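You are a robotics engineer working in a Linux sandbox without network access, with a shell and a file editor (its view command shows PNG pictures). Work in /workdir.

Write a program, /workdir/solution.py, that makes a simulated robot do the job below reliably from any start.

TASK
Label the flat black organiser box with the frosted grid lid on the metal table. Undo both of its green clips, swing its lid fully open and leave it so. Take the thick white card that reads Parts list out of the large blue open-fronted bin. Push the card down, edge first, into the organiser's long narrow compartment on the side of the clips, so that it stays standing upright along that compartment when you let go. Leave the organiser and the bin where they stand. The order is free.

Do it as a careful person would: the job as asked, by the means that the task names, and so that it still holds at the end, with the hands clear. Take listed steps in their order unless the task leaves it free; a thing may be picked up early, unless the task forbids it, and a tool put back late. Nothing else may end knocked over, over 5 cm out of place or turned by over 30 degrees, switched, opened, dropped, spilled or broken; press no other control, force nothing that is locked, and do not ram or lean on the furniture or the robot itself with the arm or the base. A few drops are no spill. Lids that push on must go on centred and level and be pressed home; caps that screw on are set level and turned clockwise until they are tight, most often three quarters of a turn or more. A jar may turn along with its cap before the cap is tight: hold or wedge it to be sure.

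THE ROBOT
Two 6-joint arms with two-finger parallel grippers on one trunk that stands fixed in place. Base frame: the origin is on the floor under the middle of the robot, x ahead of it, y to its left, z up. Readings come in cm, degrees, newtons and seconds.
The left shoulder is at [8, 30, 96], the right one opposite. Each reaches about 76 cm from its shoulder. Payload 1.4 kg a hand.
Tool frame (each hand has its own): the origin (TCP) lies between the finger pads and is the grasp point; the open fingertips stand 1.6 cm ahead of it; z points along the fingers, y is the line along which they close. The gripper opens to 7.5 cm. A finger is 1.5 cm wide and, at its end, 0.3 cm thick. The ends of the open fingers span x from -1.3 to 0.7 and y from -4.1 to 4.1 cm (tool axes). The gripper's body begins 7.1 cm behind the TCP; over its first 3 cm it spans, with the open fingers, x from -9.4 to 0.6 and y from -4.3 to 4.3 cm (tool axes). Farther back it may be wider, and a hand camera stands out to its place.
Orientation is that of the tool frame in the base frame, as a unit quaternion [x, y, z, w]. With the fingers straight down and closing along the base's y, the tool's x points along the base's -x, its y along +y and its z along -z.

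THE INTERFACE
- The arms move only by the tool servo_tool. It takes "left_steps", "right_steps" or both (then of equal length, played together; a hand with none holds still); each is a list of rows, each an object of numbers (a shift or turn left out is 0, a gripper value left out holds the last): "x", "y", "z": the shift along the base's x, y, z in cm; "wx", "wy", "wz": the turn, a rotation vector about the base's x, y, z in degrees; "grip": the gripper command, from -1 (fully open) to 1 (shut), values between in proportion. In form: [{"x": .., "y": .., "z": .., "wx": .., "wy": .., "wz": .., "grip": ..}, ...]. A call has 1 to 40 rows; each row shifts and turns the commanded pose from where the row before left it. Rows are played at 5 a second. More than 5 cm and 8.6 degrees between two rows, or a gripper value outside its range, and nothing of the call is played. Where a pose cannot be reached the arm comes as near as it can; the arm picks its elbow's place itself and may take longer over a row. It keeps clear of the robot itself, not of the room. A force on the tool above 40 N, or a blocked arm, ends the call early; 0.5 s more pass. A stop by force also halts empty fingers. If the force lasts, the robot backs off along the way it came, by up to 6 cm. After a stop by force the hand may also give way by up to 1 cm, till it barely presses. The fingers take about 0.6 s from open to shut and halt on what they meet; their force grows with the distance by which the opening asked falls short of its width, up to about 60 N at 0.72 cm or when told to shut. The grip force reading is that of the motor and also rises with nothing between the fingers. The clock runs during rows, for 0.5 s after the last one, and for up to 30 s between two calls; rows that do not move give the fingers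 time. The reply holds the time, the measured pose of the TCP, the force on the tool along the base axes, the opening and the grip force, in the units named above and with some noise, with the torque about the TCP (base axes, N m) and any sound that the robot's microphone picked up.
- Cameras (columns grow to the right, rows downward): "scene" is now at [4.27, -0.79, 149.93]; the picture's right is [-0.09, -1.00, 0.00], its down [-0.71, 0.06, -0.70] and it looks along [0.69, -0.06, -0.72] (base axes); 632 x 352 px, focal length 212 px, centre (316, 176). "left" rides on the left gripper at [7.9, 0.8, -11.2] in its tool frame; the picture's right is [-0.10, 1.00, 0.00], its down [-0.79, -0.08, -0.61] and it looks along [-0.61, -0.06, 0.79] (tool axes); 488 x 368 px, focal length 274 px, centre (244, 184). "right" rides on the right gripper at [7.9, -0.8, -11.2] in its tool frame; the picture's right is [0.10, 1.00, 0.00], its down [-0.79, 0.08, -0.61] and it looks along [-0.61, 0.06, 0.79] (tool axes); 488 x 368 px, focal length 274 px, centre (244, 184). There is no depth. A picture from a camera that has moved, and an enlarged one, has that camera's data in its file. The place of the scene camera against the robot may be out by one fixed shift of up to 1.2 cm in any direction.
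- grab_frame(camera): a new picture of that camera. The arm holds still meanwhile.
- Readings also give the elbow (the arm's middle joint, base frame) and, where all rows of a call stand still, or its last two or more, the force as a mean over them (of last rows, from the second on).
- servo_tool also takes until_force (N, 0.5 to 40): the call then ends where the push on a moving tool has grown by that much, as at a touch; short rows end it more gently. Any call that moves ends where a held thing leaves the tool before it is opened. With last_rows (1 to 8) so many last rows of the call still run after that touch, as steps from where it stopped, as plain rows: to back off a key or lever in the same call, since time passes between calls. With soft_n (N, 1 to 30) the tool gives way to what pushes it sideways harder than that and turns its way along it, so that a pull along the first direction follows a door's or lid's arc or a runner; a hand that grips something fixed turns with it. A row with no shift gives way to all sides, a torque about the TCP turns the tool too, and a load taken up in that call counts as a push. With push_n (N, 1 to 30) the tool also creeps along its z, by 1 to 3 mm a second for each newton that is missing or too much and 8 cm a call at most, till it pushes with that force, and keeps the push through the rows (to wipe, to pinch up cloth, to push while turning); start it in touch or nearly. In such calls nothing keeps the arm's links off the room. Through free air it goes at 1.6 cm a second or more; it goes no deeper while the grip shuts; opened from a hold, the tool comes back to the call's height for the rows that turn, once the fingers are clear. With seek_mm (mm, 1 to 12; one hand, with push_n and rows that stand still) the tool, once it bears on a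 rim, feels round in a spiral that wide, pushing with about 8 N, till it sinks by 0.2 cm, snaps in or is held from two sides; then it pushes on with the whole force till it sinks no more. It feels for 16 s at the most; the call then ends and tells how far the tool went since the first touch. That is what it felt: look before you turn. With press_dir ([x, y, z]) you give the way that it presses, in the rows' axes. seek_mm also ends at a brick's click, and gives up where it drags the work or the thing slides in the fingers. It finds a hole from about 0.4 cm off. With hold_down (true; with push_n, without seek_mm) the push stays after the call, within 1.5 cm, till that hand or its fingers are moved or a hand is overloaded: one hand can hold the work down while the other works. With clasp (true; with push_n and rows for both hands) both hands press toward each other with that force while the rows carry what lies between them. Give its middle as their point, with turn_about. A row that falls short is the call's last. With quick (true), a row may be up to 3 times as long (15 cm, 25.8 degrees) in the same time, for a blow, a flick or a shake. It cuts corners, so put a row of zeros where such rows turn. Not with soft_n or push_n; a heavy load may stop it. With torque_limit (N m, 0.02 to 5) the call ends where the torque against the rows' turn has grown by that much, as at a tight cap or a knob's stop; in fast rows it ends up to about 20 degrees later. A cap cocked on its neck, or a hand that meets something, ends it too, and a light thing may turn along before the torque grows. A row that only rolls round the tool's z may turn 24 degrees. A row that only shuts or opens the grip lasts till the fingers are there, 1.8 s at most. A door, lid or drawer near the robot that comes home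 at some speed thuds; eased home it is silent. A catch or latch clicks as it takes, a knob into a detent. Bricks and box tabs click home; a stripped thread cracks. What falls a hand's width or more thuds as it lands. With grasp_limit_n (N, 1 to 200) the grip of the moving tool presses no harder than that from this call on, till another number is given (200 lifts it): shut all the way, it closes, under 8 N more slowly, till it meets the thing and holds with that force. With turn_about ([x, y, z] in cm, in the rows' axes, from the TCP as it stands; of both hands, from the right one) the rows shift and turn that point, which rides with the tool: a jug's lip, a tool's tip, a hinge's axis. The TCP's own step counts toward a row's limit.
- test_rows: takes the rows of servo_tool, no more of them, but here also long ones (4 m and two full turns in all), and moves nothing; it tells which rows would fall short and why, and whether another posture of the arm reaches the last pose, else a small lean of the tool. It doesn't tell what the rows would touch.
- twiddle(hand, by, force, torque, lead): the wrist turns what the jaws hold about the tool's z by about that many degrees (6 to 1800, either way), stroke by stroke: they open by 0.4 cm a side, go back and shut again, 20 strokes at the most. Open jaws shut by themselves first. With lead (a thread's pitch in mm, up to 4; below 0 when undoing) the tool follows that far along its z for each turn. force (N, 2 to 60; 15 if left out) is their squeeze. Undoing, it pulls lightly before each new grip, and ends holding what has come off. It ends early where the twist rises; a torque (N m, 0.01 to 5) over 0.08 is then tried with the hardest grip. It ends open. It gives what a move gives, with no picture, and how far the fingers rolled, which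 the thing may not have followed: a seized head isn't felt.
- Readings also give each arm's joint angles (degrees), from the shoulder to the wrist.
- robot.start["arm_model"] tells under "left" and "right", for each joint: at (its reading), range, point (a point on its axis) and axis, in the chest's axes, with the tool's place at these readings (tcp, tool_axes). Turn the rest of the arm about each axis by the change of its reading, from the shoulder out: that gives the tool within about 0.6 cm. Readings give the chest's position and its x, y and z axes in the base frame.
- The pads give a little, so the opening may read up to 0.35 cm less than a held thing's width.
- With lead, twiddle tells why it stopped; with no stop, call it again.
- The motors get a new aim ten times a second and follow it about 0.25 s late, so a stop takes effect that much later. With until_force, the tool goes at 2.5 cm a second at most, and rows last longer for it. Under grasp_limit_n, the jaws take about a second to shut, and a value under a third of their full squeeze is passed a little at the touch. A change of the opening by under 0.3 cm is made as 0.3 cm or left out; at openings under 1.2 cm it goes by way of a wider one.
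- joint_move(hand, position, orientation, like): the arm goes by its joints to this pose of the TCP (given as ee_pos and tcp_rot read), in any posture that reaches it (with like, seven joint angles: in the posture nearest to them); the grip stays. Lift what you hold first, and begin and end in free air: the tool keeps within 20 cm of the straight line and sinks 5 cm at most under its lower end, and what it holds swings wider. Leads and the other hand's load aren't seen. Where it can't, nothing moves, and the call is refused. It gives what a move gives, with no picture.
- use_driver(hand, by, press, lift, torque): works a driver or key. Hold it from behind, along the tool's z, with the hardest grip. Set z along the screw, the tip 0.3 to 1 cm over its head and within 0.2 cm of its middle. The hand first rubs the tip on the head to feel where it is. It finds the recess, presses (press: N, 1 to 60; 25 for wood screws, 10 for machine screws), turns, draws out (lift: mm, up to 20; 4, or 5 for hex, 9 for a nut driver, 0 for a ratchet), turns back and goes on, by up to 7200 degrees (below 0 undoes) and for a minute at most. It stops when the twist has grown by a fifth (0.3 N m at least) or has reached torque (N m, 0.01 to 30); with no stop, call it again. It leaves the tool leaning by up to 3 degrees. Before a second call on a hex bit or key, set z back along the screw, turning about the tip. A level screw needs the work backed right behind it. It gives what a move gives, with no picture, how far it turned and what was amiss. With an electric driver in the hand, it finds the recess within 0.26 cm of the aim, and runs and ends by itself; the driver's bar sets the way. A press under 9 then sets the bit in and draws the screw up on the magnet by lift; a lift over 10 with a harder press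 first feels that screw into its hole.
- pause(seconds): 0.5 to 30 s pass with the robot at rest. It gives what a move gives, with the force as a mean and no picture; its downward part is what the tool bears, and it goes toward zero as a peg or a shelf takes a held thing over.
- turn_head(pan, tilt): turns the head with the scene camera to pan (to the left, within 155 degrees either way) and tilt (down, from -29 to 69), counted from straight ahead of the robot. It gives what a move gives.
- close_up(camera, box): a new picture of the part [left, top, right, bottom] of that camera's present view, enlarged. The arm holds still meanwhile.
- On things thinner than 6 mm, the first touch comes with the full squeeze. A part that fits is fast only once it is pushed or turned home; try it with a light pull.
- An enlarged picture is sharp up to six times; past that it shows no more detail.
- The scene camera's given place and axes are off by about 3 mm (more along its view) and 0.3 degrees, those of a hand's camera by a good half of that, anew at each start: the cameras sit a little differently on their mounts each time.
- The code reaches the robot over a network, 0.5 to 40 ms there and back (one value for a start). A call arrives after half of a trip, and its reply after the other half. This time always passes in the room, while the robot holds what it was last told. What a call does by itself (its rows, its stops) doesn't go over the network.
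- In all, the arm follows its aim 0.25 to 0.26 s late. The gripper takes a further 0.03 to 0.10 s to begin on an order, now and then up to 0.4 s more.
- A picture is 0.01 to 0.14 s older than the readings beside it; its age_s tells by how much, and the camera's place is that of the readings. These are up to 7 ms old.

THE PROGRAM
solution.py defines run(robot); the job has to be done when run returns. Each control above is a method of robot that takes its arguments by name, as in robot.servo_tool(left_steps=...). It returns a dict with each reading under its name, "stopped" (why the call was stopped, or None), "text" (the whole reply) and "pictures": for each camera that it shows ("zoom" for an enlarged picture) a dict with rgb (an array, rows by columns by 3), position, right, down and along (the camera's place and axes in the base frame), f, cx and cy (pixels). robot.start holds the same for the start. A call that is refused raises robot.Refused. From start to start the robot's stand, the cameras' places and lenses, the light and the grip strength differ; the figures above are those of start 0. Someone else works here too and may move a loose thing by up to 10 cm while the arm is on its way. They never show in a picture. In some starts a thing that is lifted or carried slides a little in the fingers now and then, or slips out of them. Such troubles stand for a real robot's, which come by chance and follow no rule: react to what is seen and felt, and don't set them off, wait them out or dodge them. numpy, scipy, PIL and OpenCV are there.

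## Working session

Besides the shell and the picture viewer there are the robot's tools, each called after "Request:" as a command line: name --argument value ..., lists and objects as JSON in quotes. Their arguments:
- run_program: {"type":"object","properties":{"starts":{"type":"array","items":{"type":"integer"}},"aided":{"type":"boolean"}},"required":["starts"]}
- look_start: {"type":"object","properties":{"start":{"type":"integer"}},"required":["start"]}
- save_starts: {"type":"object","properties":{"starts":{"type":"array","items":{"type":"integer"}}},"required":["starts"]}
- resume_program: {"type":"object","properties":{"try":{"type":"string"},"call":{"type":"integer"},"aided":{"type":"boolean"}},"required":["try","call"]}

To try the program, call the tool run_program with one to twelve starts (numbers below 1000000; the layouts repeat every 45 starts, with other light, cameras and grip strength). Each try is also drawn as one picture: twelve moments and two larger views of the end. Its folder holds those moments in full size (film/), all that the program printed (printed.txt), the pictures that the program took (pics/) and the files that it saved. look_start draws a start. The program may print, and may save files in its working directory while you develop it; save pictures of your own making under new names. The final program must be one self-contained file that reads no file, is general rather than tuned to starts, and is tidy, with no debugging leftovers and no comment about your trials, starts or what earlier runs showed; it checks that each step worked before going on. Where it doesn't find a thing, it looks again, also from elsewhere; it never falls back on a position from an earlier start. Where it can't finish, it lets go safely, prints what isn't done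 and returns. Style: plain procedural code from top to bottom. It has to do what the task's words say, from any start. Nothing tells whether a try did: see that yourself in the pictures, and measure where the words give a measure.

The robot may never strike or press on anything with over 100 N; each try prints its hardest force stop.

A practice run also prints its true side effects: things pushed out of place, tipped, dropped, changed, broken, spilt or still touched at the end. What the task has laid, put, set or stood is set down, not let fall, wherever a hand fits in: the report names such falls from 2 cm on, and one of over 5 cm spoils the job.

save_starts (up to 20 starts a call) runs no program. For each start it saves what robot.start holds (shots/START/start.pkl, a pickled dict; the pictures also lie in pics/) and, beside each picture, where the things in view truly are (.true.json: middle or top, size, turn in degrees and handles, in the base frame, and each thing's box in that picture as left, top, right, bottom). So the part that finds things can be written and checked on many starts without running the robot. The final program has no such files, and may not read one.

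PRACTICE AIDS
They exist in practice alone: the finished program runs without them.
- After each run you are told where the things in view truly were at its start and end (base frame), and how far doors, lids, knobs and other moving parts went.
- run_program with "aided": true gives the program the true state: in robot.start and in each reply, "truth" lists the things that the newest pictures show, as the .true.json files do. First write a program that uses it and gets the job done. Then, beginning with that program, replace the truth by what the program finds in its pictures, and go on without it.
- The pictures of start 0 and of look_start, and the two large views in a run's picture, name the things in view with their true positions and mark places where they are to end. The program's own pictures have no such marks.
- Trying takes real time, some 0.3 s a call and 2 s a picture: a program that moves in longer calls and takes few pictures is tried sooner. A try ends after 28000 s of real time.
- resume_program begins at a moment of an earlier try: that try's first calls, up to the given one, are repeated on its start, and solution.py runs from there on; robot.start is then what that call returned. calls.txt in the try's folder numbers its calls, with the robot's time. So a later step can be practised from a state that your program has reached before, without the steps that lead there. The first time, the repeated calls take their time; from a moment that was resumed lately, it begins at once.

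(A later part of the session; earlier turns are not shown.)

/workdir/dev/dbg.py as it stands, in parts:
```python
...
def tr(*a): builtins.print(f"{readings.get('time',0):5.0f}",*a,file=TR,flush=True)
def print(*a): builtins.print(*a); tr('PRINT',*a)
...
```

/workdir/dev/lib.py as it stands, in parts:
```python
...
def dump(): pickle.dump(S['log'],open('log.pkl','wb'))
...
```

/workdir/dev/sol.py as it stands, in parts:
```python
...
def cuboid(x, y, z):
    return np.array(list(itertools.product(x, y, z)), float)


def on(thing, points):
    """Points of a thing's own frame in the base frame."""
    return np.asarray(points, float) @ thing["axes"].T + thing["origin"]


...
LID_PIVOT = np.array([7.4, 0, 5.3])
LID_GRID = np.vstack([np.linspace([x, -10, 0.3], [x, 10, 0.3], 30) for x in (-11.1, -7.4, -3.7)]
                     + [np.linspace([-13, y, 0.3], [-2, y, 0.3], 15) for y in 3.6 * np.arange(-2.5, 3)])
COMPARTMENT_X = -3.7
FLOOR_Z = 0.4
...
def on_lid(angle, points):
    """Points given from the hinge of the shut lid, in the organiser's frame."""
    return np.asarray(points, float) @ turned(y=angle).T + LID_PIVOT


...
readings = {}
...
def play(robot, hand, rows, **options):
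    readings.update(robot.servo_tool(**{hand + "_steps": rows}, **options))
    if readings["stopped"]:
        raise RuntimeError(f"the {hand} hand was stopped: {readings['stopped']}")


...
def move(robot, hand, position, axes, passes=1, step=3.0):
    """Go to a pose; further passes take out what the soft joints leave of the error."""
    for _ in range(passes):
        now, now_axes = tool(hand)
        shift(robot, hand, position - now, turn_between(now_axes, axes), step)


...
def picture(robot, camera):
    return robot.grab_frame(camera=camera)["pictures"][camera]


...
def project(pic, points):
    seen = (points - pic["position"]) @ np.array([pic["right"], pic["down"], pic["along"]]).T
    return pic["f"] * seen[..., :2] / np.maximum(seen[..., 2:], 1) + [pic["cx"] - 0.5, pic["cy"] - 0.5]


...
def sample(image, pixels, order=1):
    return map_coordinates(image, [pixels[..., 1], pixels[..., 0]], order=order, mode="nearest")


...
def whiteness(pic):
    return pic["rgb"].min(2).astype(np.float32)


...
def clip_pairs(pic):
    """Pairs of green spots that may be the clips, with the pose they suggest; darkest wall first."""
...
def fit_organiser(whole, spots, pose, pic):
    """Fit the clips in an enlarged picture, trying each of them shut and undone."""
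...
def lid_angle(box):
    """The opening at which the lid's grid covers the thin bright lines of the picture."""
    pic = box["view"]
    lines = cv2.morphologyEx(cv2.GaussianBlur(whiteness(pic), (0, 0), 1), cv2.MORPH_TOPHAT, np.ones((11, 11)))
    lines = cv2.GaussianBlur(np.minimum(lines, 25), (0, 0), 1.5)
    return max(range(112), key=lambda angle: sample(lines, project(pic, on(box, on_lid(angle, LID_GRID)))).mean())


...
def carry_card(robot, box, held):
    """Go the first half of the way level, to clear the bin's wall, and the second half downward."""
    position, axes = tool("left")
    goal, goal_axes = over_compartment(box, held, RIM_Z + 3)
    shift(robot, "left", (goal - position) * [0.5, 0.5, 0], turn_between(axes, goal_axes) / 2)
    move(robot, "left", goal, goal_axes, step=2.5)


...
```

```bash
cd /workdir; grep -v -E '^ +[0-9]+    [._]' runs/038_start23/trace.txt | cut -c1-150 | head -50; sed -n 120,130p runs/036_start23/calls.txt | tr '\n' ';'
```

```text
  155 find_organiser [59.74 -9.99 85.6 ] -0.1 [75.15 74.47] | org  clips 75.0 75.0 lid 105.0
  155 lid_angle 42
  155 lid_angle 42
  155    ; [26.78, -38.17, 103.87] [-1.2, 1.4, -2.9] | lid 105.0 org 
  156    ; [41.63, -12.13, 97.58] [-3.6, -4.1, -0.3] | lid 105.0 org [59.6, -10.1, 87.5] 0.0 0
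  159    ; [44.97, -13.85, 94.14] [0.0, 0.7, 4.4] | lid 105.0 org [59.6, -10.1, 87.5] 0.0 0
  160    ; [44.69, -14.24, 93.43] [0.0, 0.9, 0.7] | lid 105.0 org [59.6, -10.1, 87.5] 0.0 0
  161 sight right greenness [-0.05  0.69  1.4  -2.16 -0.13  1.16] 0.97
  161    ; [47.35, -14.25, 91.61] [-4.7, -2.7, 3.2] | lid 105.0 org [59.6, -10.1, 87.5] 0.0 0
  162    ; [47.76, -13.94, 92.07] [-2.4, -1.1, 0.9] | lid 105.0 org [59.6, -10.1, 87.5] 0.0 0
  163 sight right greenness [-0.09  0.63  1.36 -2.34 -0.34  1.07] 0.92
  163    ; [49.0, -13.01, 99.61] [-1.0, -0.9, -2.7] | lid 105.0 org [59.6, -10.1, 87.5] 0.0 0
  165    ; [53.96, -12.85, 98.93] [-6.7, -3.0, 1.2] | lid 105.0 org [59.6, -10.1, 87.5] 0.0 0
  167    ; [55.37, -12.87, 100.83] [-3.9, -2.4, -0.4] | lid 105.0 org [59.6, -10.1, 87.5] 0.0 0
  168    ; [56.73, -12.91, 102.33] [-3.4, -1.9, -2.2] | lid 105.0 org [59.6, -10.1, 87.5] 0.0 0
  169    ; [58.59, -12.91, 104.33] [-6.5, -3.6, -0.8] | lid 105.0 org [59.6, -10.1, 87.5] 0.0 0
  170    ; [60.7, -12.94, 105.5] [-7.1, -4.1, -2.3] | lid 105.0 org [59.6, -10.1, 87.5] 0.0 0
  172    ; [62.91, -12.91, 106.31] [-9.1, -4.7, -1.5] | lid 105.0 org [59.6, -10.1, 87.5] 0.0 0
  173    ; [65.44, -12.89, 106.98] [0.6, 1.1, 0.4] | lid 105.0 org [59.6, -10.1, 87.5] 0.0 0
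  174    ; [67.77, -12.92, 106.82] [-5.2, -2.9, -1.3] | lid 105.0 org [59.6, -10.1, 87.5] 0.0 0
  175    ; [70.15, -12.98, 106.46] [-15.8, -4.8, -2.1] | lid 105.0 org [59.8, -10.2, 87.5] 1.0 0
  176    ; [67.89, -13.02, 105.52] [10.6, 4.4, 1.3] | lid 105.0 org [59.8, -10.2, 87.5] 1.0 0
  178    ; [57.81, -12.9, 105.85] [7.6, 5.3, 0.9] | lid 105.0 org [59.8, -10.2, 87.5] 1.0 0
  186 find_organiser [ 59.93 -10.1   85.58] 0.6 [74.95 74.71] | org [59.8, -10.2, 87.5] 1.0 0 clips 75.0 75.0 lid 105.0
  186 lid_angle 42
  186 lid_angle 42
  186    ; [26.76, -38.06, 103.99] [-0.8, 0.7, -3.8] | lid 105.0 org [59.8, -10.2, 87.5] 1.0 0
  187    ; [41.61, -12.63, 97.48] [-3.5, -3.2, -1.0] | lid 105.0 org [59.8, -10.2, 87.5] 1.0 0
  189    ; [45.22, -14.16, 94.11] [-0.6, 2.0, 3.7] | lid 105.0 org [59.8, -10.2, 87.5] 1.0 0
  191    ; [44.92, -14.55, 93.35] [1.2, 0.2, 3.7] | lid 105.0 org [59.8, -10.2, 87.5] 1.0 0
  192 sight right greenness [-0.02  0.69  1.38 -2.15 -0.17  1.25] 0.95
  192    ; [47.73, -14.39, 91.86] [1.1, 0.4, -0.3] | lid 105.0 org [59.8, -10.2, 87.5] 1.0 0
  193    ; [47.93, -14.2, 92.06] [-0.7, -1.2, -1.4] | lid 105.0 org [59.8, -10.2, 87.5] 1.0 0
  194 sight right greenness [-0.08  0.65  1.35 -2.39 -0.22  1.03] 0.93
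  194    ; [49.11, -13.3, 99.61] [-0.9, 0.3, -2.7] | lid 105.0 org [59.8, -10.2, 87.5] 1.0 0
  196    ; [54.22, -13.04, 98.81] [-5.3, -3.9, -1.0] | lid 105.0 org [59.8, -10.2, 87.5] 1.0 0
  198    ; [55.57, -13.06, 100.33] [-2.9, -0.6, -1.5] | lid 105.0 org [59.8, -10.2, 87.5] 1.0 0
  199    ; [56.99, -13.05, 102.48] [-2.4, -0.5, -1.2] | lid 105.0 org [59.8, -10.2, 87.5] 1.0 0
  200    ; [58.66, -13.05, 104.67] [-6.3, -2.5, -2.3] | lid 105.0 org [59.8, -10.2, 87.5] 1.0 0
  202    ; [60.84, -13.08, 105.48] [-4.9, -3.4, -0.5] | lid 105.0 org [59.8, -10.2, 87.5] 1.0 0
  203    ; [63.18, -13.07, 106.37] [-6.9, -3.2, -1.6] | lid 105.0 org [59.8, -10.2, 87.5] 1.0 0
  204    ; [65.61, -12.9, 106.84] [-6.8, -2.9, -2.1] | lid 105.0 org [59.8, -10.2, 87.5] 1.0 0
  205    ; [67.99, -12.92, 106.87] [-7.8, -4.0, -0.5] | lid 105.0 org [59.8, -10.2, 87.5] 1.0 0
  206    ; [70.42, -12.94, 106.78] [-4.0, 0.4, 1.0] | lid 105.0 org [59.8, -10.2, 87.6] 1.0 1
  207    ; [68.04, -13.08, 105.51] [7.9, 3.7, 1.9] | lid 105.0 org [59.9, -10.3, 87.5] 2.0 0
  209    ; [58.14, -13.06, 106.01] [5.9, 4.1, 0.3] | lid 105.0 org [59.9, -10.3, 87.5] 2.0 0
  216 find_organiser [ 60.05 -10.15  85.58] 1.1 [74.75 74.71] | org [59.9, -10.3, 87.5] 2.0 0 clips 75.0 75.0 lid 105.0
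  216 lid_angle 42
  216 lid_angle 42
  216    ; [26.64, -38.27, 103.66] [0.3, 1.7, -2.1] | lid 105.0 org [59.9, -10.3, 87.5] 2.0 0
120 144.5 s servo_tool;121 145.7 s servo_tool;122 147.6 s servo_tool;123 149.0 s servo_tool;124 151.3 s servo_tool;125 154.7 s servo_tool;126 154.7 s grab_frame;127 154.8 s close_up;128 155.2 s grab_frame;129 155.3 s close_up;130 156.8 s servo_tool;
```

```bash
cd /workdir; cat > dev/t8.py <<'E'
import sys,glob,pickle,os,re,numpy as np,cv2
exec(open('dev/sol.py').read())
out=[]
for d in sorted(glob.glob('runs/0[23]*')):
    if not os.path.exists(d+'/log.pkl') or int(d[5:8])<22: continue
    L=pickle.load(open(d+'/log.pkl','rb'))
    lidded=False
    for i,e in enumerate(L):
        if 'swing_lid' in e['by']: lidded=True
        if e['cam']=='zoom' and 'find_organiser' in e['by']:
            whole=[x for x in L[:i] if x['cam']=='scene'][-1]['pic']
            t=e['truth'].get('near organiser lid',{}).get('now')
            if t is None: t=105 if lidded else 0
            for spots,pose in clip_pairs(whole):
                b=fit_organiser(whole,spots,pose,e['pic'])
                if b: out.append(dict(run=d[5:],i=i,lid=t,box=b,card='stand_card' in sum([x['by'] for x in L[:i]],[]))); break
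pickle.dump(out,open('tmp/lids.pkl','wb')); print(len(out))
E
timeout 570 python3 dev/t8.py
```

```text
321
```

```bash
cd /workdir; cat > dev/t9.py <<'E'
import pickle,numpy as np,cv2
exec(open('dev/sol.py').read())
D=pickle.load(open('tmp/lids.pkl','rb'))
def curve(box):
    pic = box["view"]
    lines = cv2.morphologyEx(cv2.GaussianBlur(whiteness(pic), (0, 0), 1), cv2.MORPH_TOPHAT, np.ones((11, 11)))
    lines = cv2.GaussianBlur(np.minimum(lines, 25), (0, 0), 1.5)
    return np.array([sample(lines, project(pic, on(box, on_lid(angle, LID_GRID)))).mean() for angle in range(112)])
rows=[]
for d in D:
    if d['card']: continue
    c=curve(d['box']); near=abs(np.arange(112)-d['lid'])<=5
    rows.append((c[near].max()/c[~(abs(np.arange(112)-d['lid'])<=10)].max(),d['run'],d['i'],d['lid'],c.argmax(),c[near].max()))
rows.sort()
for r in rows[:14]: print('%.2f %s %d %.0f %d %.1f'%r)
print(np.percentile([r[0] for r in rows if r[3]>90],[10,50,90]),np.percentile([r[0] for r in rows if r[3]<90],[0,10,50,90]))
d=[d for d in D if d['run']=='038_start23'][0]; b=d['box']; im=b['view']['rgb'].copy(); im2=im.copy()
for a,col in((105,(255,0,0)),(42,(255,255,0))):
    for p in project(b['view'],on(b,on_lid(a,LID_GRID))): cv2.circle(im2,tuple(np.round(p).astype(int)),1,col,-1)
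cv2.imwrite('tmp/a.png',np.hstack([im,im2])[...,::-1]); print(im.shape)
E
python3 dev/t9.py
```

```text
0.81 038_start23 1 105 42 11.0
0.85 038_start23 5 105 42 11.1
0.86 038_start23 9 105 42 10.8
0.91 038_start23 13 105 42 10.6
1.00 035_start17 22 105 111 9.4
1.01 033_start51 16 105 107 9.5
1.10 036_start23 8 -0 2 19.6
1.10 032_start60 16 105 107 7.7
1.11 038_start23 17 105 109 10.6
1.23 022_start5 15 105 106 7.8
1.25 036_start23 12 -0 2 20.5
1.27 032_start60 8 0 2 16.0
1.28 036_start23 16 105 109 11.9
1.35 032_start55 8 0 2 15.2
[1.21419277 1.89973193 2.20391943] [1.10030091 1.48676527 1.74036777 2.03283281]
(352, 632, 3)
```

View /workdir/tmp/a.png

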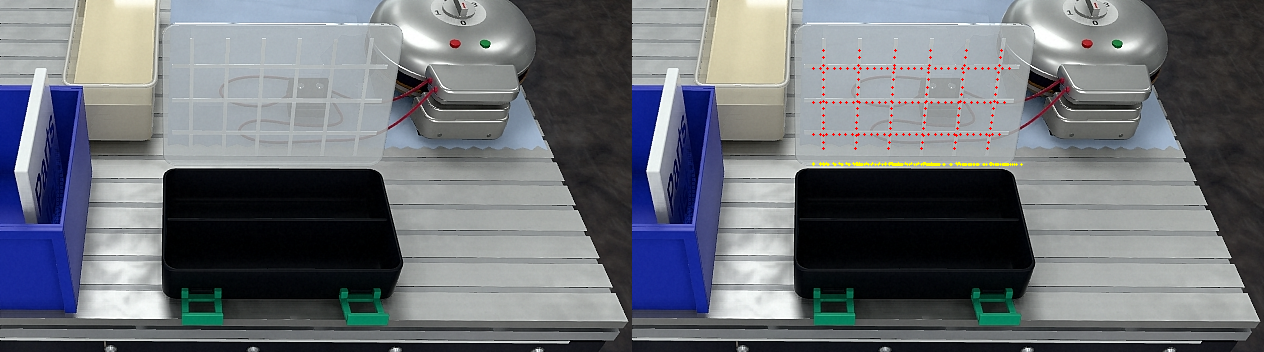

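```bash
cd /workdir; cat > dev/t10.py <<'E'
import pickle,numpy as np,cv2,itertools
exec(open('dev/sol.py').read())
D=[d for d in pickle.load(open('tmp/lids.pkl','rb')) if not d['card']]
for d in D:
    pic=d['box']['view']
    lines = cv2.morphologyEx(cv2.GaussianBlur(whiteness(pic), (0, 0), 1), cv2.MORPH_TOPHAT, np.ones((11, 11)))
    d['lines']=cv2.GaussianBlur(np.minimum(lines, 25), (0, 0), 1.5)
def sc(d,a,P): return sample(d['lines'], project(d['box']['view'], on(d['box'], on_lid(a, P)))).mean()
for name,S in(('open',[d for d in D if d['lid']>103]),('shut',[d for d in D if d['lid']<1])):
    print(name,len(S))
    for x0 in(-11.1,-7.4,-3.7):
        dx=np.arange(-1,1.01,.05); best=[dx[np.argmax([sc(d,d['lid'],np.linspace([x0+e,-10,.3],[x0+e,10,.3],30)) for e in dx])] for d in S]
        print(' x',x0,np.percentile(best,[10,50,90]).round(2))
    for y0 in 3.6*np.arange(-2.5,3):
        dx=np.arange(-1,1.01,.05); best=[dx[np.argmax([sc(d,d['lid'],np.linspace([-13,y0+e,.3],[-2,y0+e,.3],15)) for e in dx])] for d in S]
        print(' y',round(y0,1),np.percentile(best,[10,50,90]).round(2),end='')
    print()
E
python3 dev/t10.py
```

```text
open 79
 x -11.1 [-0.25 -0.2  -0.15]
 x -7.4 [-0.25 -0.15 -0.1 ]
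 x -3.7 [-0.25 -0.15 -0.1 ]
 y -9.0 [-0.05  0.    0.  ] y -5.4 [-0.05  0.    0.  ] y -1.8 [-0.05  0.    0.  ] y 1.8 [0. 0. 0.] y 5.4 [0. 0. 0.] y 9.0 [0. 0. 0.]
shut 193
 x -11.1 [0.15 0.2  0.25]
 x -7.4 [0.15 0.25 0.25]
 x -3.7 [0.2  0.25 0.3 ]
 y -9.0 [-0.2  -0.15 -0.1 ] y -5.4 [-0.2  -0.15 -0.1 ] y -1.8 [-0.15 -0.1  -0.05] y 1.8 [-0.1  -0.1  -0.05] y 5.4 [-0.1  -0.05  0.  ] y 9.0 [-0.05  0.    0.  ]
```

```bash
cd /workdir; cat >> dev/t10.py <<'E'
E
python3 - <<'E'
src=open('/workdir/dev/t10.py').read().split("for name,S")[0]
import os; os.chdir('/workdir'); exec(src)
G=LID_GRID+[0,0,.25]
CELLS=cuboid(3.7*np.arange(-3.5,0),3.6*np.arange(-2,3),[0.55])
for label,f in(('z',lambda d,a:sc(d,a,G)),('z-cells',lambda d,a:sc(d,a,G)-sc(d,a,CELLS)),('z-shifted',lambda d,a:sc(d,a,G)-sc(d,a,G+[0.9,0.9,0])/2-sc(d,a,G-[0.9,0.9,0])/2)):
    rows=[]
    for d in D:
        c=np.array([f(d,a) for a in range(112)]); e=abs(np.arange(112)-d['lid'])
        rows.append((c[e<=5].max()/c[e>10].max(),d['run'],d['lid'],c.argmax()))
    rows.sort(); print(label,[f'{r[0]:.2f} {r[1]} {r[2]:.0f} {r[3]}' for r in rows[:5]])
    for lo,hi in((-1,1),(103,106),(1,103)): print('  ',np.percentile([r[0] for r in rows if lo<r[2]<hi] or [0],[0,10,50]).round(2),np.percentile([r[3]-r[2] for r in rows if lo<r[2]<hi] or [0],[0,10,50,90,100]))
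E
```

```text
z ['0.91 038_start23 105 41', '0.99 038_start23 105 40', '0.99 038_start23 105 40', '1.04 038_start23 105 107', '1.06 035_start17 105 110']
   [1.1  1.54 1.86] [0. 0. 0. 0. 1.]
   [0.91 1.33 1.8 ] [-65.    0.    0.    1.2   5. ]
   [1.69 1.69 1.69] [0. 0. 0. 0. 0.]
z-cells ['1.38 035_start17 105 109', '1.69 022_start5 -0 0', '1.73 032_start55 0 0', '1.74 022_start10 -0 0', '1.75 024_start20 -0 0']
   [1.69 2.22 3.84] [0. 0. 0. 0. 1.]
   [1.38 1.85 2.05] [-1.  0.  0.  2.  4.]
   [2.43 2.43 2.43] [0. 0. 0. 0. 0.]
z-shifted ['1.11 035_start17 105 109', '1.98 032_start55 0 0', '2.02 032_start60 0 0', '2.04 032_start55 0 0', '2.04 032_start60 0 0']
   [1.98 2.25 3.08] [0. 0. 0. 0. 1.]
   [1.11 2.81 3.48] [-1.  0.  0.  2.  4.]
   [3.76 3.76 3.76] [0. 0. 0. 0. 0.]
```

```bash
cd /workdir; python3 - <<'E'
s=open('dev/sol.py').read()
def rep(a,b):
    global s
    assert s.count(a)==1,(s.count(a),a)
    s=s.replace(a,b)
rep('''LID_GRID = np.vstack([np.linspace([x, -10, 0.3], [x, 10, 0.3], 30) for x in (-11.1, -7.4, -3.7)]
                     + [np.linspace([-13, y, 0.3], [-2, y, 0.3], 15) for y in 3.6 * np.arange(-2.5, 3)])
''','''LID_GRID = np.vstack([np.linspace([x, -10, 0.55], [x, 10, 0.55], 30) for x in (-11.1, -7.4, -3.7)]
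                     + [np.linspace([-13, y, 0.55], [-2, y, 0.55], 15) for y in 3.6 * np.arange(-2.5, 3)])
LID_CELLS = cuboid(3.7 * np.arange(-3.5, 0), 3.6 * np.arange(-2, 3), [0.55])
''')
rep('''    """The opening at which the lid's grid covers the thin bright lines of the picture."""''','''    """The opening at which the picture's thin bright lines lie on the lid's grid and not in its cells."""''')
rep('''    return max(range(112), key=lambda angle: sample(lines, project(pic, on(box, on_lid(angle, LID_GRID)))).mean())
''','''
    def brightness(angle, points):
        return sample(lines, project(pic, on(box, on_lid(angle, points)))).mean()

    return max(range(112), key=lambda angle: brightness(angle, LID_GRID) - brightness(angle, LID_CELLS))
''')
rep('''    move(robot, "left", goal, goal_axes, step=2.5)
''','''    move(robot, "left", goal, goal_axes, passes=2, step=1.2)
''')
open('dev/sol.py','w').write(s)
E
cat dev/sol.py dev/dbg.py > solution.py
```

```text
(no output)
```

Request:
resume_program --try "036_start6" --call 147 --aided true

```text
start 6: the program ran to its end; ended at 234 s after 44 calls; force stops 0; side effects: none; picture: runs/039_start6/film.png
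truly, at the start (base frame, cm): near organiser front clip middle [45.7, -23.0, 89.3], turned to 0.0 degrees (shut 0.0, open 75.0); near organiser rear clip middle [45.7, -7.0, 89.3], turned to 0.0 degrees (shut 0.0, open 75.0); near organiser lid middle [53.6, -15.0, 90.4], turned to -0.0 degrees (shut 0.0, open 105.0); parts manual middle [56.0, 8.9, 93.6], turned -90.0 degrees; parts organiser middle [54.0, -15.0, 87.5], turned 0.0 degrees; stacking bin middle [56.0, 17.0, 91.2], turned -90.0 degrees; front pull cord middle [73.7, -22.5, 86.1]; cabinet latch middle [42.6, 54.7, 59.5], turned to -0.0 degrees (shut 0.0, open 90.0); lid pull block middle [78.5, -21.2, 86.8], turned -90.0 degrees; rear pull cord middle [80.5, -21.0, 86.2]; control cabinet door middle [43.0, 32.1, 47.0], turned to 0.0 degrees (shut 0.0, open 115.0)
truly, at the end (base frame, cm): near organiser front clip middle [44.6, -23.0, 87.0], turned to 75.0 degrees (shut 0.0, open 75.0); near organiser rear clip middle [45.1, -7.0, 87.0], turned to 75.0 degrees (shut 0.0, open 75.0); near organiser lid middle [64.2, -15.7, 97.8], turned to 105.0 degrees (shut 0.0, open 105.0); parts manual middle [51.7, -15.7, 93.6], turned 178.0 degrees; near organiser compartment top [51.0, -15.3, 85.4], turned -2.0 degrees; stacking bin middle [56.0, 17.0, 91.2], turned -90.0 degrees; parts organiser middle [54.7, -15.4, 87.5], turned -2.0 degrees
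truly, parts that move: near organiser front clip turns from 0 (shut) to 75 (open) degrees: 0 at the start, 0 to 75 on the way, 75 at the end; near organiser rear clip turns from 0 (shut) to 75 (open) degrees: 0 at the start, 0 to 75 on the way, 75 at the end; near organiser lid turns from 0 (shut) to 105 (open) degrees: -0 at the start, -0 to 105 on the way, 105 at the end; cabinet latch turns from 0 (shut) to 90 (open) degrees: -0 at the start, -0 to -0 on the way, -0 at the end; control cabinet door turns from 0 (shut) to 115 (open) degrees: 0 at the start, 0 to 0 on the way, 0 at the end; waffle iron lid turns from 0 (shut) to 100 (open) degrees: -0 at the start, -0 to -0 on the way, -0 at the end; browning dial turns from 0 (shut) to 240 (open) degrees: 0 at the start, 0 to 0 on the way, 0 at the end
The clips are undone, the lid is open and the card stands in the organiser.
```

Request:
resume_program --try "036_start23" --call 125 --aided true

```text
start 23: the program ran to its end; ended at 203 s after 44 calls; force stops 0; side effects: none; picture: runs/040_start23/film.png
truly, at the start (base frame, cm): near organiser front clip middle [50.7, -18.0, 89.3], turned to 0.0 degrees (shut 0.0, open 75.0); near organiser rear clip middle [50.7, -2.0, 89.3], turned to 0.0 degrees (shut 0.0, open 75.0); near organiser lid middle [58.6, -10.0, 90.4], turned to -0.0 degrees (shut 0.0, open 105.0); parts manual middle [61.0, 13.9, 93.6], turned -90.0 degrees; stacking bin middle [61.0, 22.0, 91.2], turned -90.0 degrees; parts organiser middle [59.0, -10.0, 87.5], turned 0.0 degrees; front pull cord middle [78.7, -17.5, 86.1]; cabinet latch middle [47.6, 59.7, 59.5], turned to -0.0 degrees (shut 0.0, open 90.0); round flask middle [81.8, 39.5, 91.8], turned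 -90.0 degrees; control cabinet door middle [48.0, 37.1, 47.0], turned to 0.0 degrees (shut 0.0, open 115.0); small bin middle [83.8, 39.5, 87.8], turned -91.0 degrees
truly, at the end (base frame, cm): near organiser front clip middle [49.8, -18.2, 87.0], turned to 75.0 degrees (shut 0.0, open 75.0); near organiser rear clip middle [49.7, -2.2, 87.0], turned to 75.0 degrees (shut 0.0, open 75.0); near organiser lid middle [69.1, -10.1, 97.8], turned to 105.0 degrees (shut 0.0, open 105.0); parts manual middle [56.6, -10.9, 93.6], turned -180.0 degrees; near organiser compartment top [55.9, -10.2, 85.4], turned 0.0 degrees; stacking bin middle [61.0, 22.0, 91.2], turned -90.0 degrees
truly, parts that move: near organiser front clip turns from 0 (shut) to 75 (open) degrees: 0 at the start, 0 to 75 on the way, 75 at the end; near organiser rear clip turns from 0 (shut) to 75 (open) degrees: 0 at the start, 0 to 75 on the way, 75 at the end; near organiser lid turns from 0 (shut) to 105 (open) degrees: -0 at the start, -0 to 105 on the way, 105 at the end; cabinet latch turns from 0 (shut) to 90 (open) degrees: -0 at the start, -0 to -0 on the way, -0 at the end; control cabinet door turns from 0 (shut) to 115 (open) degrees: 0 at the start, 0 to 0 on the way, 0 at the end; browning dial turns from 0 (shut) to 240 (open) degrees: 0 at the start, 0 to 0 on the way, 0 at the end; waffle iron lid turns from 0 (shut) to 100 (open) degrees: -0 at the start, -0 to -0 on the way, -0 at the end
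The clips are undone, the lid is open and the card stands in the organiser.
```

```bash
cd /workdir; for d in runs/039_* runs/040_*; do grep -E ' 1\.1[0-9] \||NOTE|JUMP|see_held|stance|lid_angle' $d/trace.txt | sed 's/| card//; s/| bin.*//' | cut -c1-135 | sed -n '1p;5,19p'; echo; done
```

```text
  188 lid_angle 105
  204    . [52.54, 7.71, 119.79] 1.15  [55.9, 8.0, 109.4] -93.0 3 [100.7, 118.0] [35, 7, 0, 85, 6, 121, 8] 
  206    . [52.11, -2.36, 119.86] 1.15  [53.8, -4.1, 109.2] -138.0 8 [100.2, 118.1] [29, 16, 0, 73, 9, 71, 3] 
  208    . [52.2, -12.57, 109.06] 1.15  [51.7, -13.9, 97.3] 177.0 11 [88.8, 105.8] [29, 52, 0, 41, 12, 26, -11] 
  211    . [51.89, -12.61, 108.53] 1.15  [51.3, -13.5, 97.4] 176.0 10 [88.7, 106.1] [30, 54, 0, 36, 20, 26, -16] 
  212 see_held_card moved in hand [-1.02  2.41 -4.29] [ 3.67  8.82 -2.6 ]
  212    . [50.6, -14.31, 108.59] 1.15  [52.3, -16.3, 100.9] 177.0 2 [92.5, 109.3] [32, 46, 0, 54, 4, 30, -14] 
  214    . [50.42, -14.2, 111.14] 1.15  [52.1, -16.1, 100.9] 178.0 2 [92.5, 109.3] [32, 43, 0, 54, 1, 31, -14] 
  214    . [50.54, -14.11, 105.59] 1.15  [51.9, -15.8, 94.9] 178.0 2 [86.5, 103.4] [32, 43, 0, 66, -9, 31, -14] 
  216    . [50.42, -14.15, 105.77] 1.15  [51.8, -15.8, 95.2] 178.0 2 [86.7, 103.7] [32, 43, 0, 65, -8, 31, -14] 
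  217 see_held_card moved in hand [0.83 0.1  0.36] [ 1.27 -1.65 -0.4 ]
  217 stance [-2.63 -0.29  1.96] [ 1.65 -1.11 -0.46]  [51.8, -15.8, 95.2] 178.0 2 [86.7, 103.7]
  217    . [50.25, -14.13, 104.4] 1.15  [51.6, -15.8, 93.9] 178.0 2 [85.4, 102.4] [32, 43, 0, 68, -11, 31, -14] 
  220 see_held_card moved in hand [0.04 0.01 0.06] [-0.15  0.08  0.  ]
  220 stance [-2.86 -0.25  0.64] [ 1.61 -0.68 -0.55]  [51.6, -15.8, 93.9] 178.0 2 [85.4, 102.4]
  224 see_held_card moved in hand [-0.12  0.01 -0.46] [-1.39  1.08 -0.15]

  155 lid_angle 107
  171    . [58.73, 12.97, 117.53] 1.17  [61.3, 13.0, 110.1] -92.0 0 [101.8, 118.4] [24, 13, 0, 83, 3, 111, 7] 
  174    . [57.26, 2.61, 118.31] 1.17  [58.8, 0.4, 110.8] -137.0 4 [102.5, 119.2] [21, 21, 0, 71, 6, 64, 2] 
  175 NOTE ['carry_card'] left hand out of reach, approached as far as the arm can: row 12 (row 12: the arm is stretched; short by 0.4 
  175    . [57.05, -7.29, 110.01] 1.13  [56.8, -9.3, 99.9] -179.0 5 [91.5, 108.4] [23, 60, 0, 21, 25, 24, -13] 
  178 NOTE ['carry_card'] left hand out of reach, approached as far as the arm can: row 2 (row 2: the arm is stretched; short by 0.6 cm
  178    . [56.49, -7.6, 108.82] 1.13  [56.2, -9.5, 100.8] 180.0 4 [92.3, 109.2] [23, 61, 0, 21, 28, 23, -14] 
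  179 see_held_card moved in hand [-0.51  1.16 -0.63] [ 2.    2.23 -1.6 ]
  179    . [56.48, -8.62, 104.71] 1.13  [57.1, -11.0, 98.8] 179.0 1 [90.6, 107.1] [24, 57, 0, 39, 14, 24, -14] 
  181    . [56.34, -8.56, 108.71] 1.13  [57.0, -11.0, 100.7] 180.0 1 [92.3, 109.1] [24, 53, 0, 40, 11, 24, -12] 
  182    . [55.99, -8.52, 103.06] 1.13  [56.5, -10.8, 95.0] 180.0 1 [86.8, 103.3] [24, 52, 0, 55, 0, 25, -13] 
  184    . [56.18, -8.49, 103.65] 1.13  [56.8, -10.9, 95.7] 180.0 0 [87.4, 104.0] [24, 52, 0, 54, 0, 25, -13] 
  185 see_held_card moved in hand [ 0.34 -0.19 -0.03] [ 0.1   0.49 -0.38]
  185 stance [-2.81 -0.73  2.6 ] [-0.14 -0.36 -0.42]  [56.8, -10.9, 95.7] 180.0 0 [87.4, 104.0]
  185    . [56.21, -8.51, 101.51] 1.13  [56.7, -10.9, 93.7] -180.0 1 [85.4, 102.0] [24, 52, 0, 57, -4, 25, -12] 
  188 see_held_card moved in hand [-0.    0.04  0.07] [0.08 0.27 0.01]
```

```bash
cd /workdir; cat > dev/probe.py <<'E'

_shift=shift
def shift(robot,hand,by,turn=(0,0,0),step=3.0):
    _shift(robot,hand,by,turn,step)
    names=[f.function for f in inspect.stack(0)[1:4]]
    if 'carry_card' in names or 'stand_card' in names:
        tr('   . cmd',np.array(by),np.array(turn))
        keep=dict(readings)
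        for i in range(2): play(robot,hand,[{}])
        readings.update(keep)
E
cat dev/sol.py dev/dbg.py dev/probe.py > solution.py
```

```text
(no output)
```

Request:
resume_program --try "036_start23" --call 125 --aided true

```text
start 23: the program ran to its end; ended at 214 s after 60 calls; force stops 0; side effects: none; picture: runs/041_start23/film.png
truly, at the start (base frame, cm): near organiser front clip middle [50.7, -18.0, 89.3], turned to 0.0 degrees (shut 0.0, open 75.0); near organiser rear clip middle [50.7, -2.0, 89.3], turned to 0.0 degrees (shut 0.0, open 75.0); near organiser lid middle [58.6, -10.0, 90.4], turned to -0.0 degrees (shut 0.0, open 105.0); parts manual middle [61.0, 13.9, 93.6], turned -90.0 degrees; stacking bin middle [61.0, 22.0, 91.2], turned -90.0 degrees; parts organiser middle [59.0, -10.0, 87.5], turned 0.0 degrees; front pull cord middle [78.7, -17.5, 86.1]; cabinet latch middle [47.6, 59.7, 59.5], turned to -0.0 degrees (shut 0.0, open 90.0); round flask middle [81.8, 39.5, 91.8], turned -90.0 degrees; control cabinet door middle [48.0, 37.1, 47.0], turned to 0.0 degrees (shut 0.0, open 115.0); small bin middle [83.8, 39.5, 87.8], turned -91.0 degrees
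truly, at the end (base frame, cm): near organiser front clip middle [49.8, -18.2, 87.0], turned to 75.0 degrees (shut 0.0, open 75.0); near organiser rear clip middle [49.7, -2.2, 87.0], turned to 75.0 degrees (shut 0.0, open 75.0); near organiser lid middle [69.1, -10.1, 97.8], turned to 105.0 degrees (shut 0.0, open 105.0); parts manual middle [56.4, -10.6, 93.6], turned -179.0 degrees; near organiser compartment top [55.9, -10.2, 85.4], turned 0.0 degrees; stacking bin middle [61.0, 22.0, 91.2], turned -90.0 degrees
truly, parts that move: near organiser front clip turns from 0 (shut) to 75 (open) degrees: 0 at the start, 0 to 75 on the way, 75 at the end; near organiser rear clip turns from 0 (shut) to 75 (open) degrees: 0 at the start, 0 to 75 on the way, 75 at the end; near organiser lid turns from 0 (shut) to 105 (open) degrees: -0 at the start, -0 to 105 on the way, 105 at the end; cabinet latch turns from 0 (shut) to 90 (open) degrees: -0 at the start, -0 to -0 on the way, -0 at the end; control cabinet door turns from 0 (shut) to 115 (open) degrees: 0 at the start, 0 to 0 on the way, 0 at the end; browning dial turns from 0 (shut) to 240 (open) degrees: 0 at the start, 0 to 0 on the way, 0 at the end; waffle iron lid turns from 0 (shut) to 100 (open) degrees: -0 at the start, -0 to -0 on the way, -0 at the end
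The clips are undone, the lid is open and the card stands in the organiser.
```

```bash
cd /workdir; for d in runs/041_*; do grep -E ' 1\.1[0-9] \||NOTE|JUMP|see_held|cmd' $d/trace.txt | sed 's/| card//; s/| bin.*//' | cut -c1-135 | sed -n '5,34p'; echo; done; tail -42 runs/041*/calls.txt | head -22 | awk '{printf "%s ",$2}'
```

```text
  174    . [57.28, 2.8, 118.22] 1.17  [58.9, 0.6, 110.8] -136.0 4 [102.5, 119.2] [21, 21, 0, 72, 5, 64, 2] 
  176    . cmd [ -1.08 -10.44  -0.  ] [  0.11   0.4  -44.91]
  176    . [57.29, 2.81, 118.23] 1.17  [58.9, 0.6, 110.8] -136.0 4 [102.5, 119.2] [21, 21, 0, 72, 5, 64, 2] 
  176    . [57.29, 2.81, 118.24] 1.17  [58.9, 0.6, 110.8] -136.0 4 [102.5, 119.2] [21, 21, 0, 72, 5, 64, 2] 
  176    . [56.88, -7.53, 109.5] 1.17  [56.5, -9.8, 100.0] 179.0 6 [91.6, 108.4] [23, 63, 0, 19, 26, 22, -12] 
  180    . cmd [ -0.77 -10.59  -9.72] [  1.72  -1.57 -45.68]
  180    . [56.82, -7.48, 109.35] 1.17  [56.5, -9.6, 101.3] 179.0 3 [93.0, 109.6] [23, 62, 0, 19, 26, 22, -12] 
  181    . [56.8, -7.5, 109.47] 1.13  [56.5, -9.6, 101.4] 179.0 3 [93.1, 109.7] [23, 62, 0, 19, 26, 22, -12] 
  180 NOTE ['carry_card'] left hand out of reach, approached as far as the arm can: row 1 (row 1: the arm is stretched; short by 1.0 cm
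  180    . [56.8, -7.5, 109.47] 1.13  [56.5, -9.6, 101.4] 179.0 3 [93.1, 109.7] [23, 62, 0, 19, 26, 22, -12] 
  182    . cmd [-0.37 -0.26 -1.  ] [ 1.66  0.18 -0.77]
  182    . [56.8, -7.51, 109.47] 1.13  [56.5, -9.6, 101.4] 179.0 3 [93.1, 109.7] [23, 62, 0, 19, 26, 22, -12] 
  183    . [56.8, -7.51, 109.47] 1.13  [56.5, -9.6, 101.4] 179.0 3 [93.1, 109.7] [23, 62, 0, 18, 26, 22, -12] 
  182 see_held_card moved in hand [-0.51  1.2  -0.79] [ 2.2   2.55 -1.89]
  182    . [56.48, -8.57, 105.17] 1.13  [57.3, -11.0, 99.3] 180.0 0 [91.0, 107.6] [24, 55, 0, 43, 9, 24, -12] 
  185    . cmd [-0.54 -0.94 -1.82] [-0.64 -2.7   1.15]
  185    . [56.57, -8.58, 105.47] 1.13  [56.9, -10.8, 97.4] 180.0 2 [89.1, 105.8] [24, 55, 0, 43, 8, 24, -12] 
  186    . [56.54, -8.56, 105.25] 1.13  [56.8, -10.8, 97.2] 180.0 3 [88.9, 105.6] [24, 55, 0, 43, 8, 24, -12] 
  185    . [56.22, -8.46, 108.14] 1.13  [56.9, -10.8, 100.1] -180.0 0 [91.9, 108.4] [24, 52, 0, 43, 8, 25, -12] 
  188    . cmd [-0.22  0.13  2.48] [-0.99 -2.45  0.83]
  188    . [56.22, -8.46, 108.12] 1.13  [56.9, -10.8, 100.1] -180.0 0 [91.9, 108.4] [24, 52, 0, 43, 8, 25, -12] 
  188    . [56.21, -8.46, 108.13] 1.13  [56.9, -10.8, 100.1] -180.0 0 [91.9, 108.4] [24, 52, 0, 43, 8, 25, -12] 
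  188    . [56.08, -8.36, 103.06] 1.13  [56.7, -10.7, 95.1] -179.0 0 [86.9, 103.4] [24, 51, 0, 57, -4, 25, -12] 
  191    . cmd [ 0.04  0.02 -5.09] [0.26 0.68 0.17]
  191    . [56.04, -8.41, 103.09] 1.13  [56.7, -10.7, 95.1] -179.0 0 [86.9, 103.4] [24, 51, 0, 57, -4, 25, -12] 
  192    . [56.04, -8.41, 103.1] 1.13  [56.7, -10.7, 95.2] -179.0 0 [86.9, 103.4] [24, 51, 0, 57, -4, 25, -12] 
  191    . [56.11, -8.45, 103.36] 1.13  [56.8, -10.8, 95.5] -179.0 0 [87.2, 103.8] [24, 51, 0, 57, -4, 25, -12] 
  193    . cmd [ 0.18 -0.08 -0.01] [ 0.08  0.07 -0.26]
  193    . [56.11, -8.45, 103.38] 1.13  [56.8, -10.8, 95.5] -179.0 0 [87.2, 103.8] [24, 51, 0, 57, -4, 25, -12] 
  194    . [56.11, -8.45, 103.39] 1.13  [56.8, -10.8, 95.5] -179.0 0 [87.2, 103.8] [24, 51, 0, 57, -4, 25, -12] 

173.6 175.6 176.3 177.1 180.0 180.8 181.5 182.2 183.0 183.8 183.8 183.8 185.2 185.9 186.7 187.6 188.4 189.1 191.0 191.7 192.5 193.2 
```

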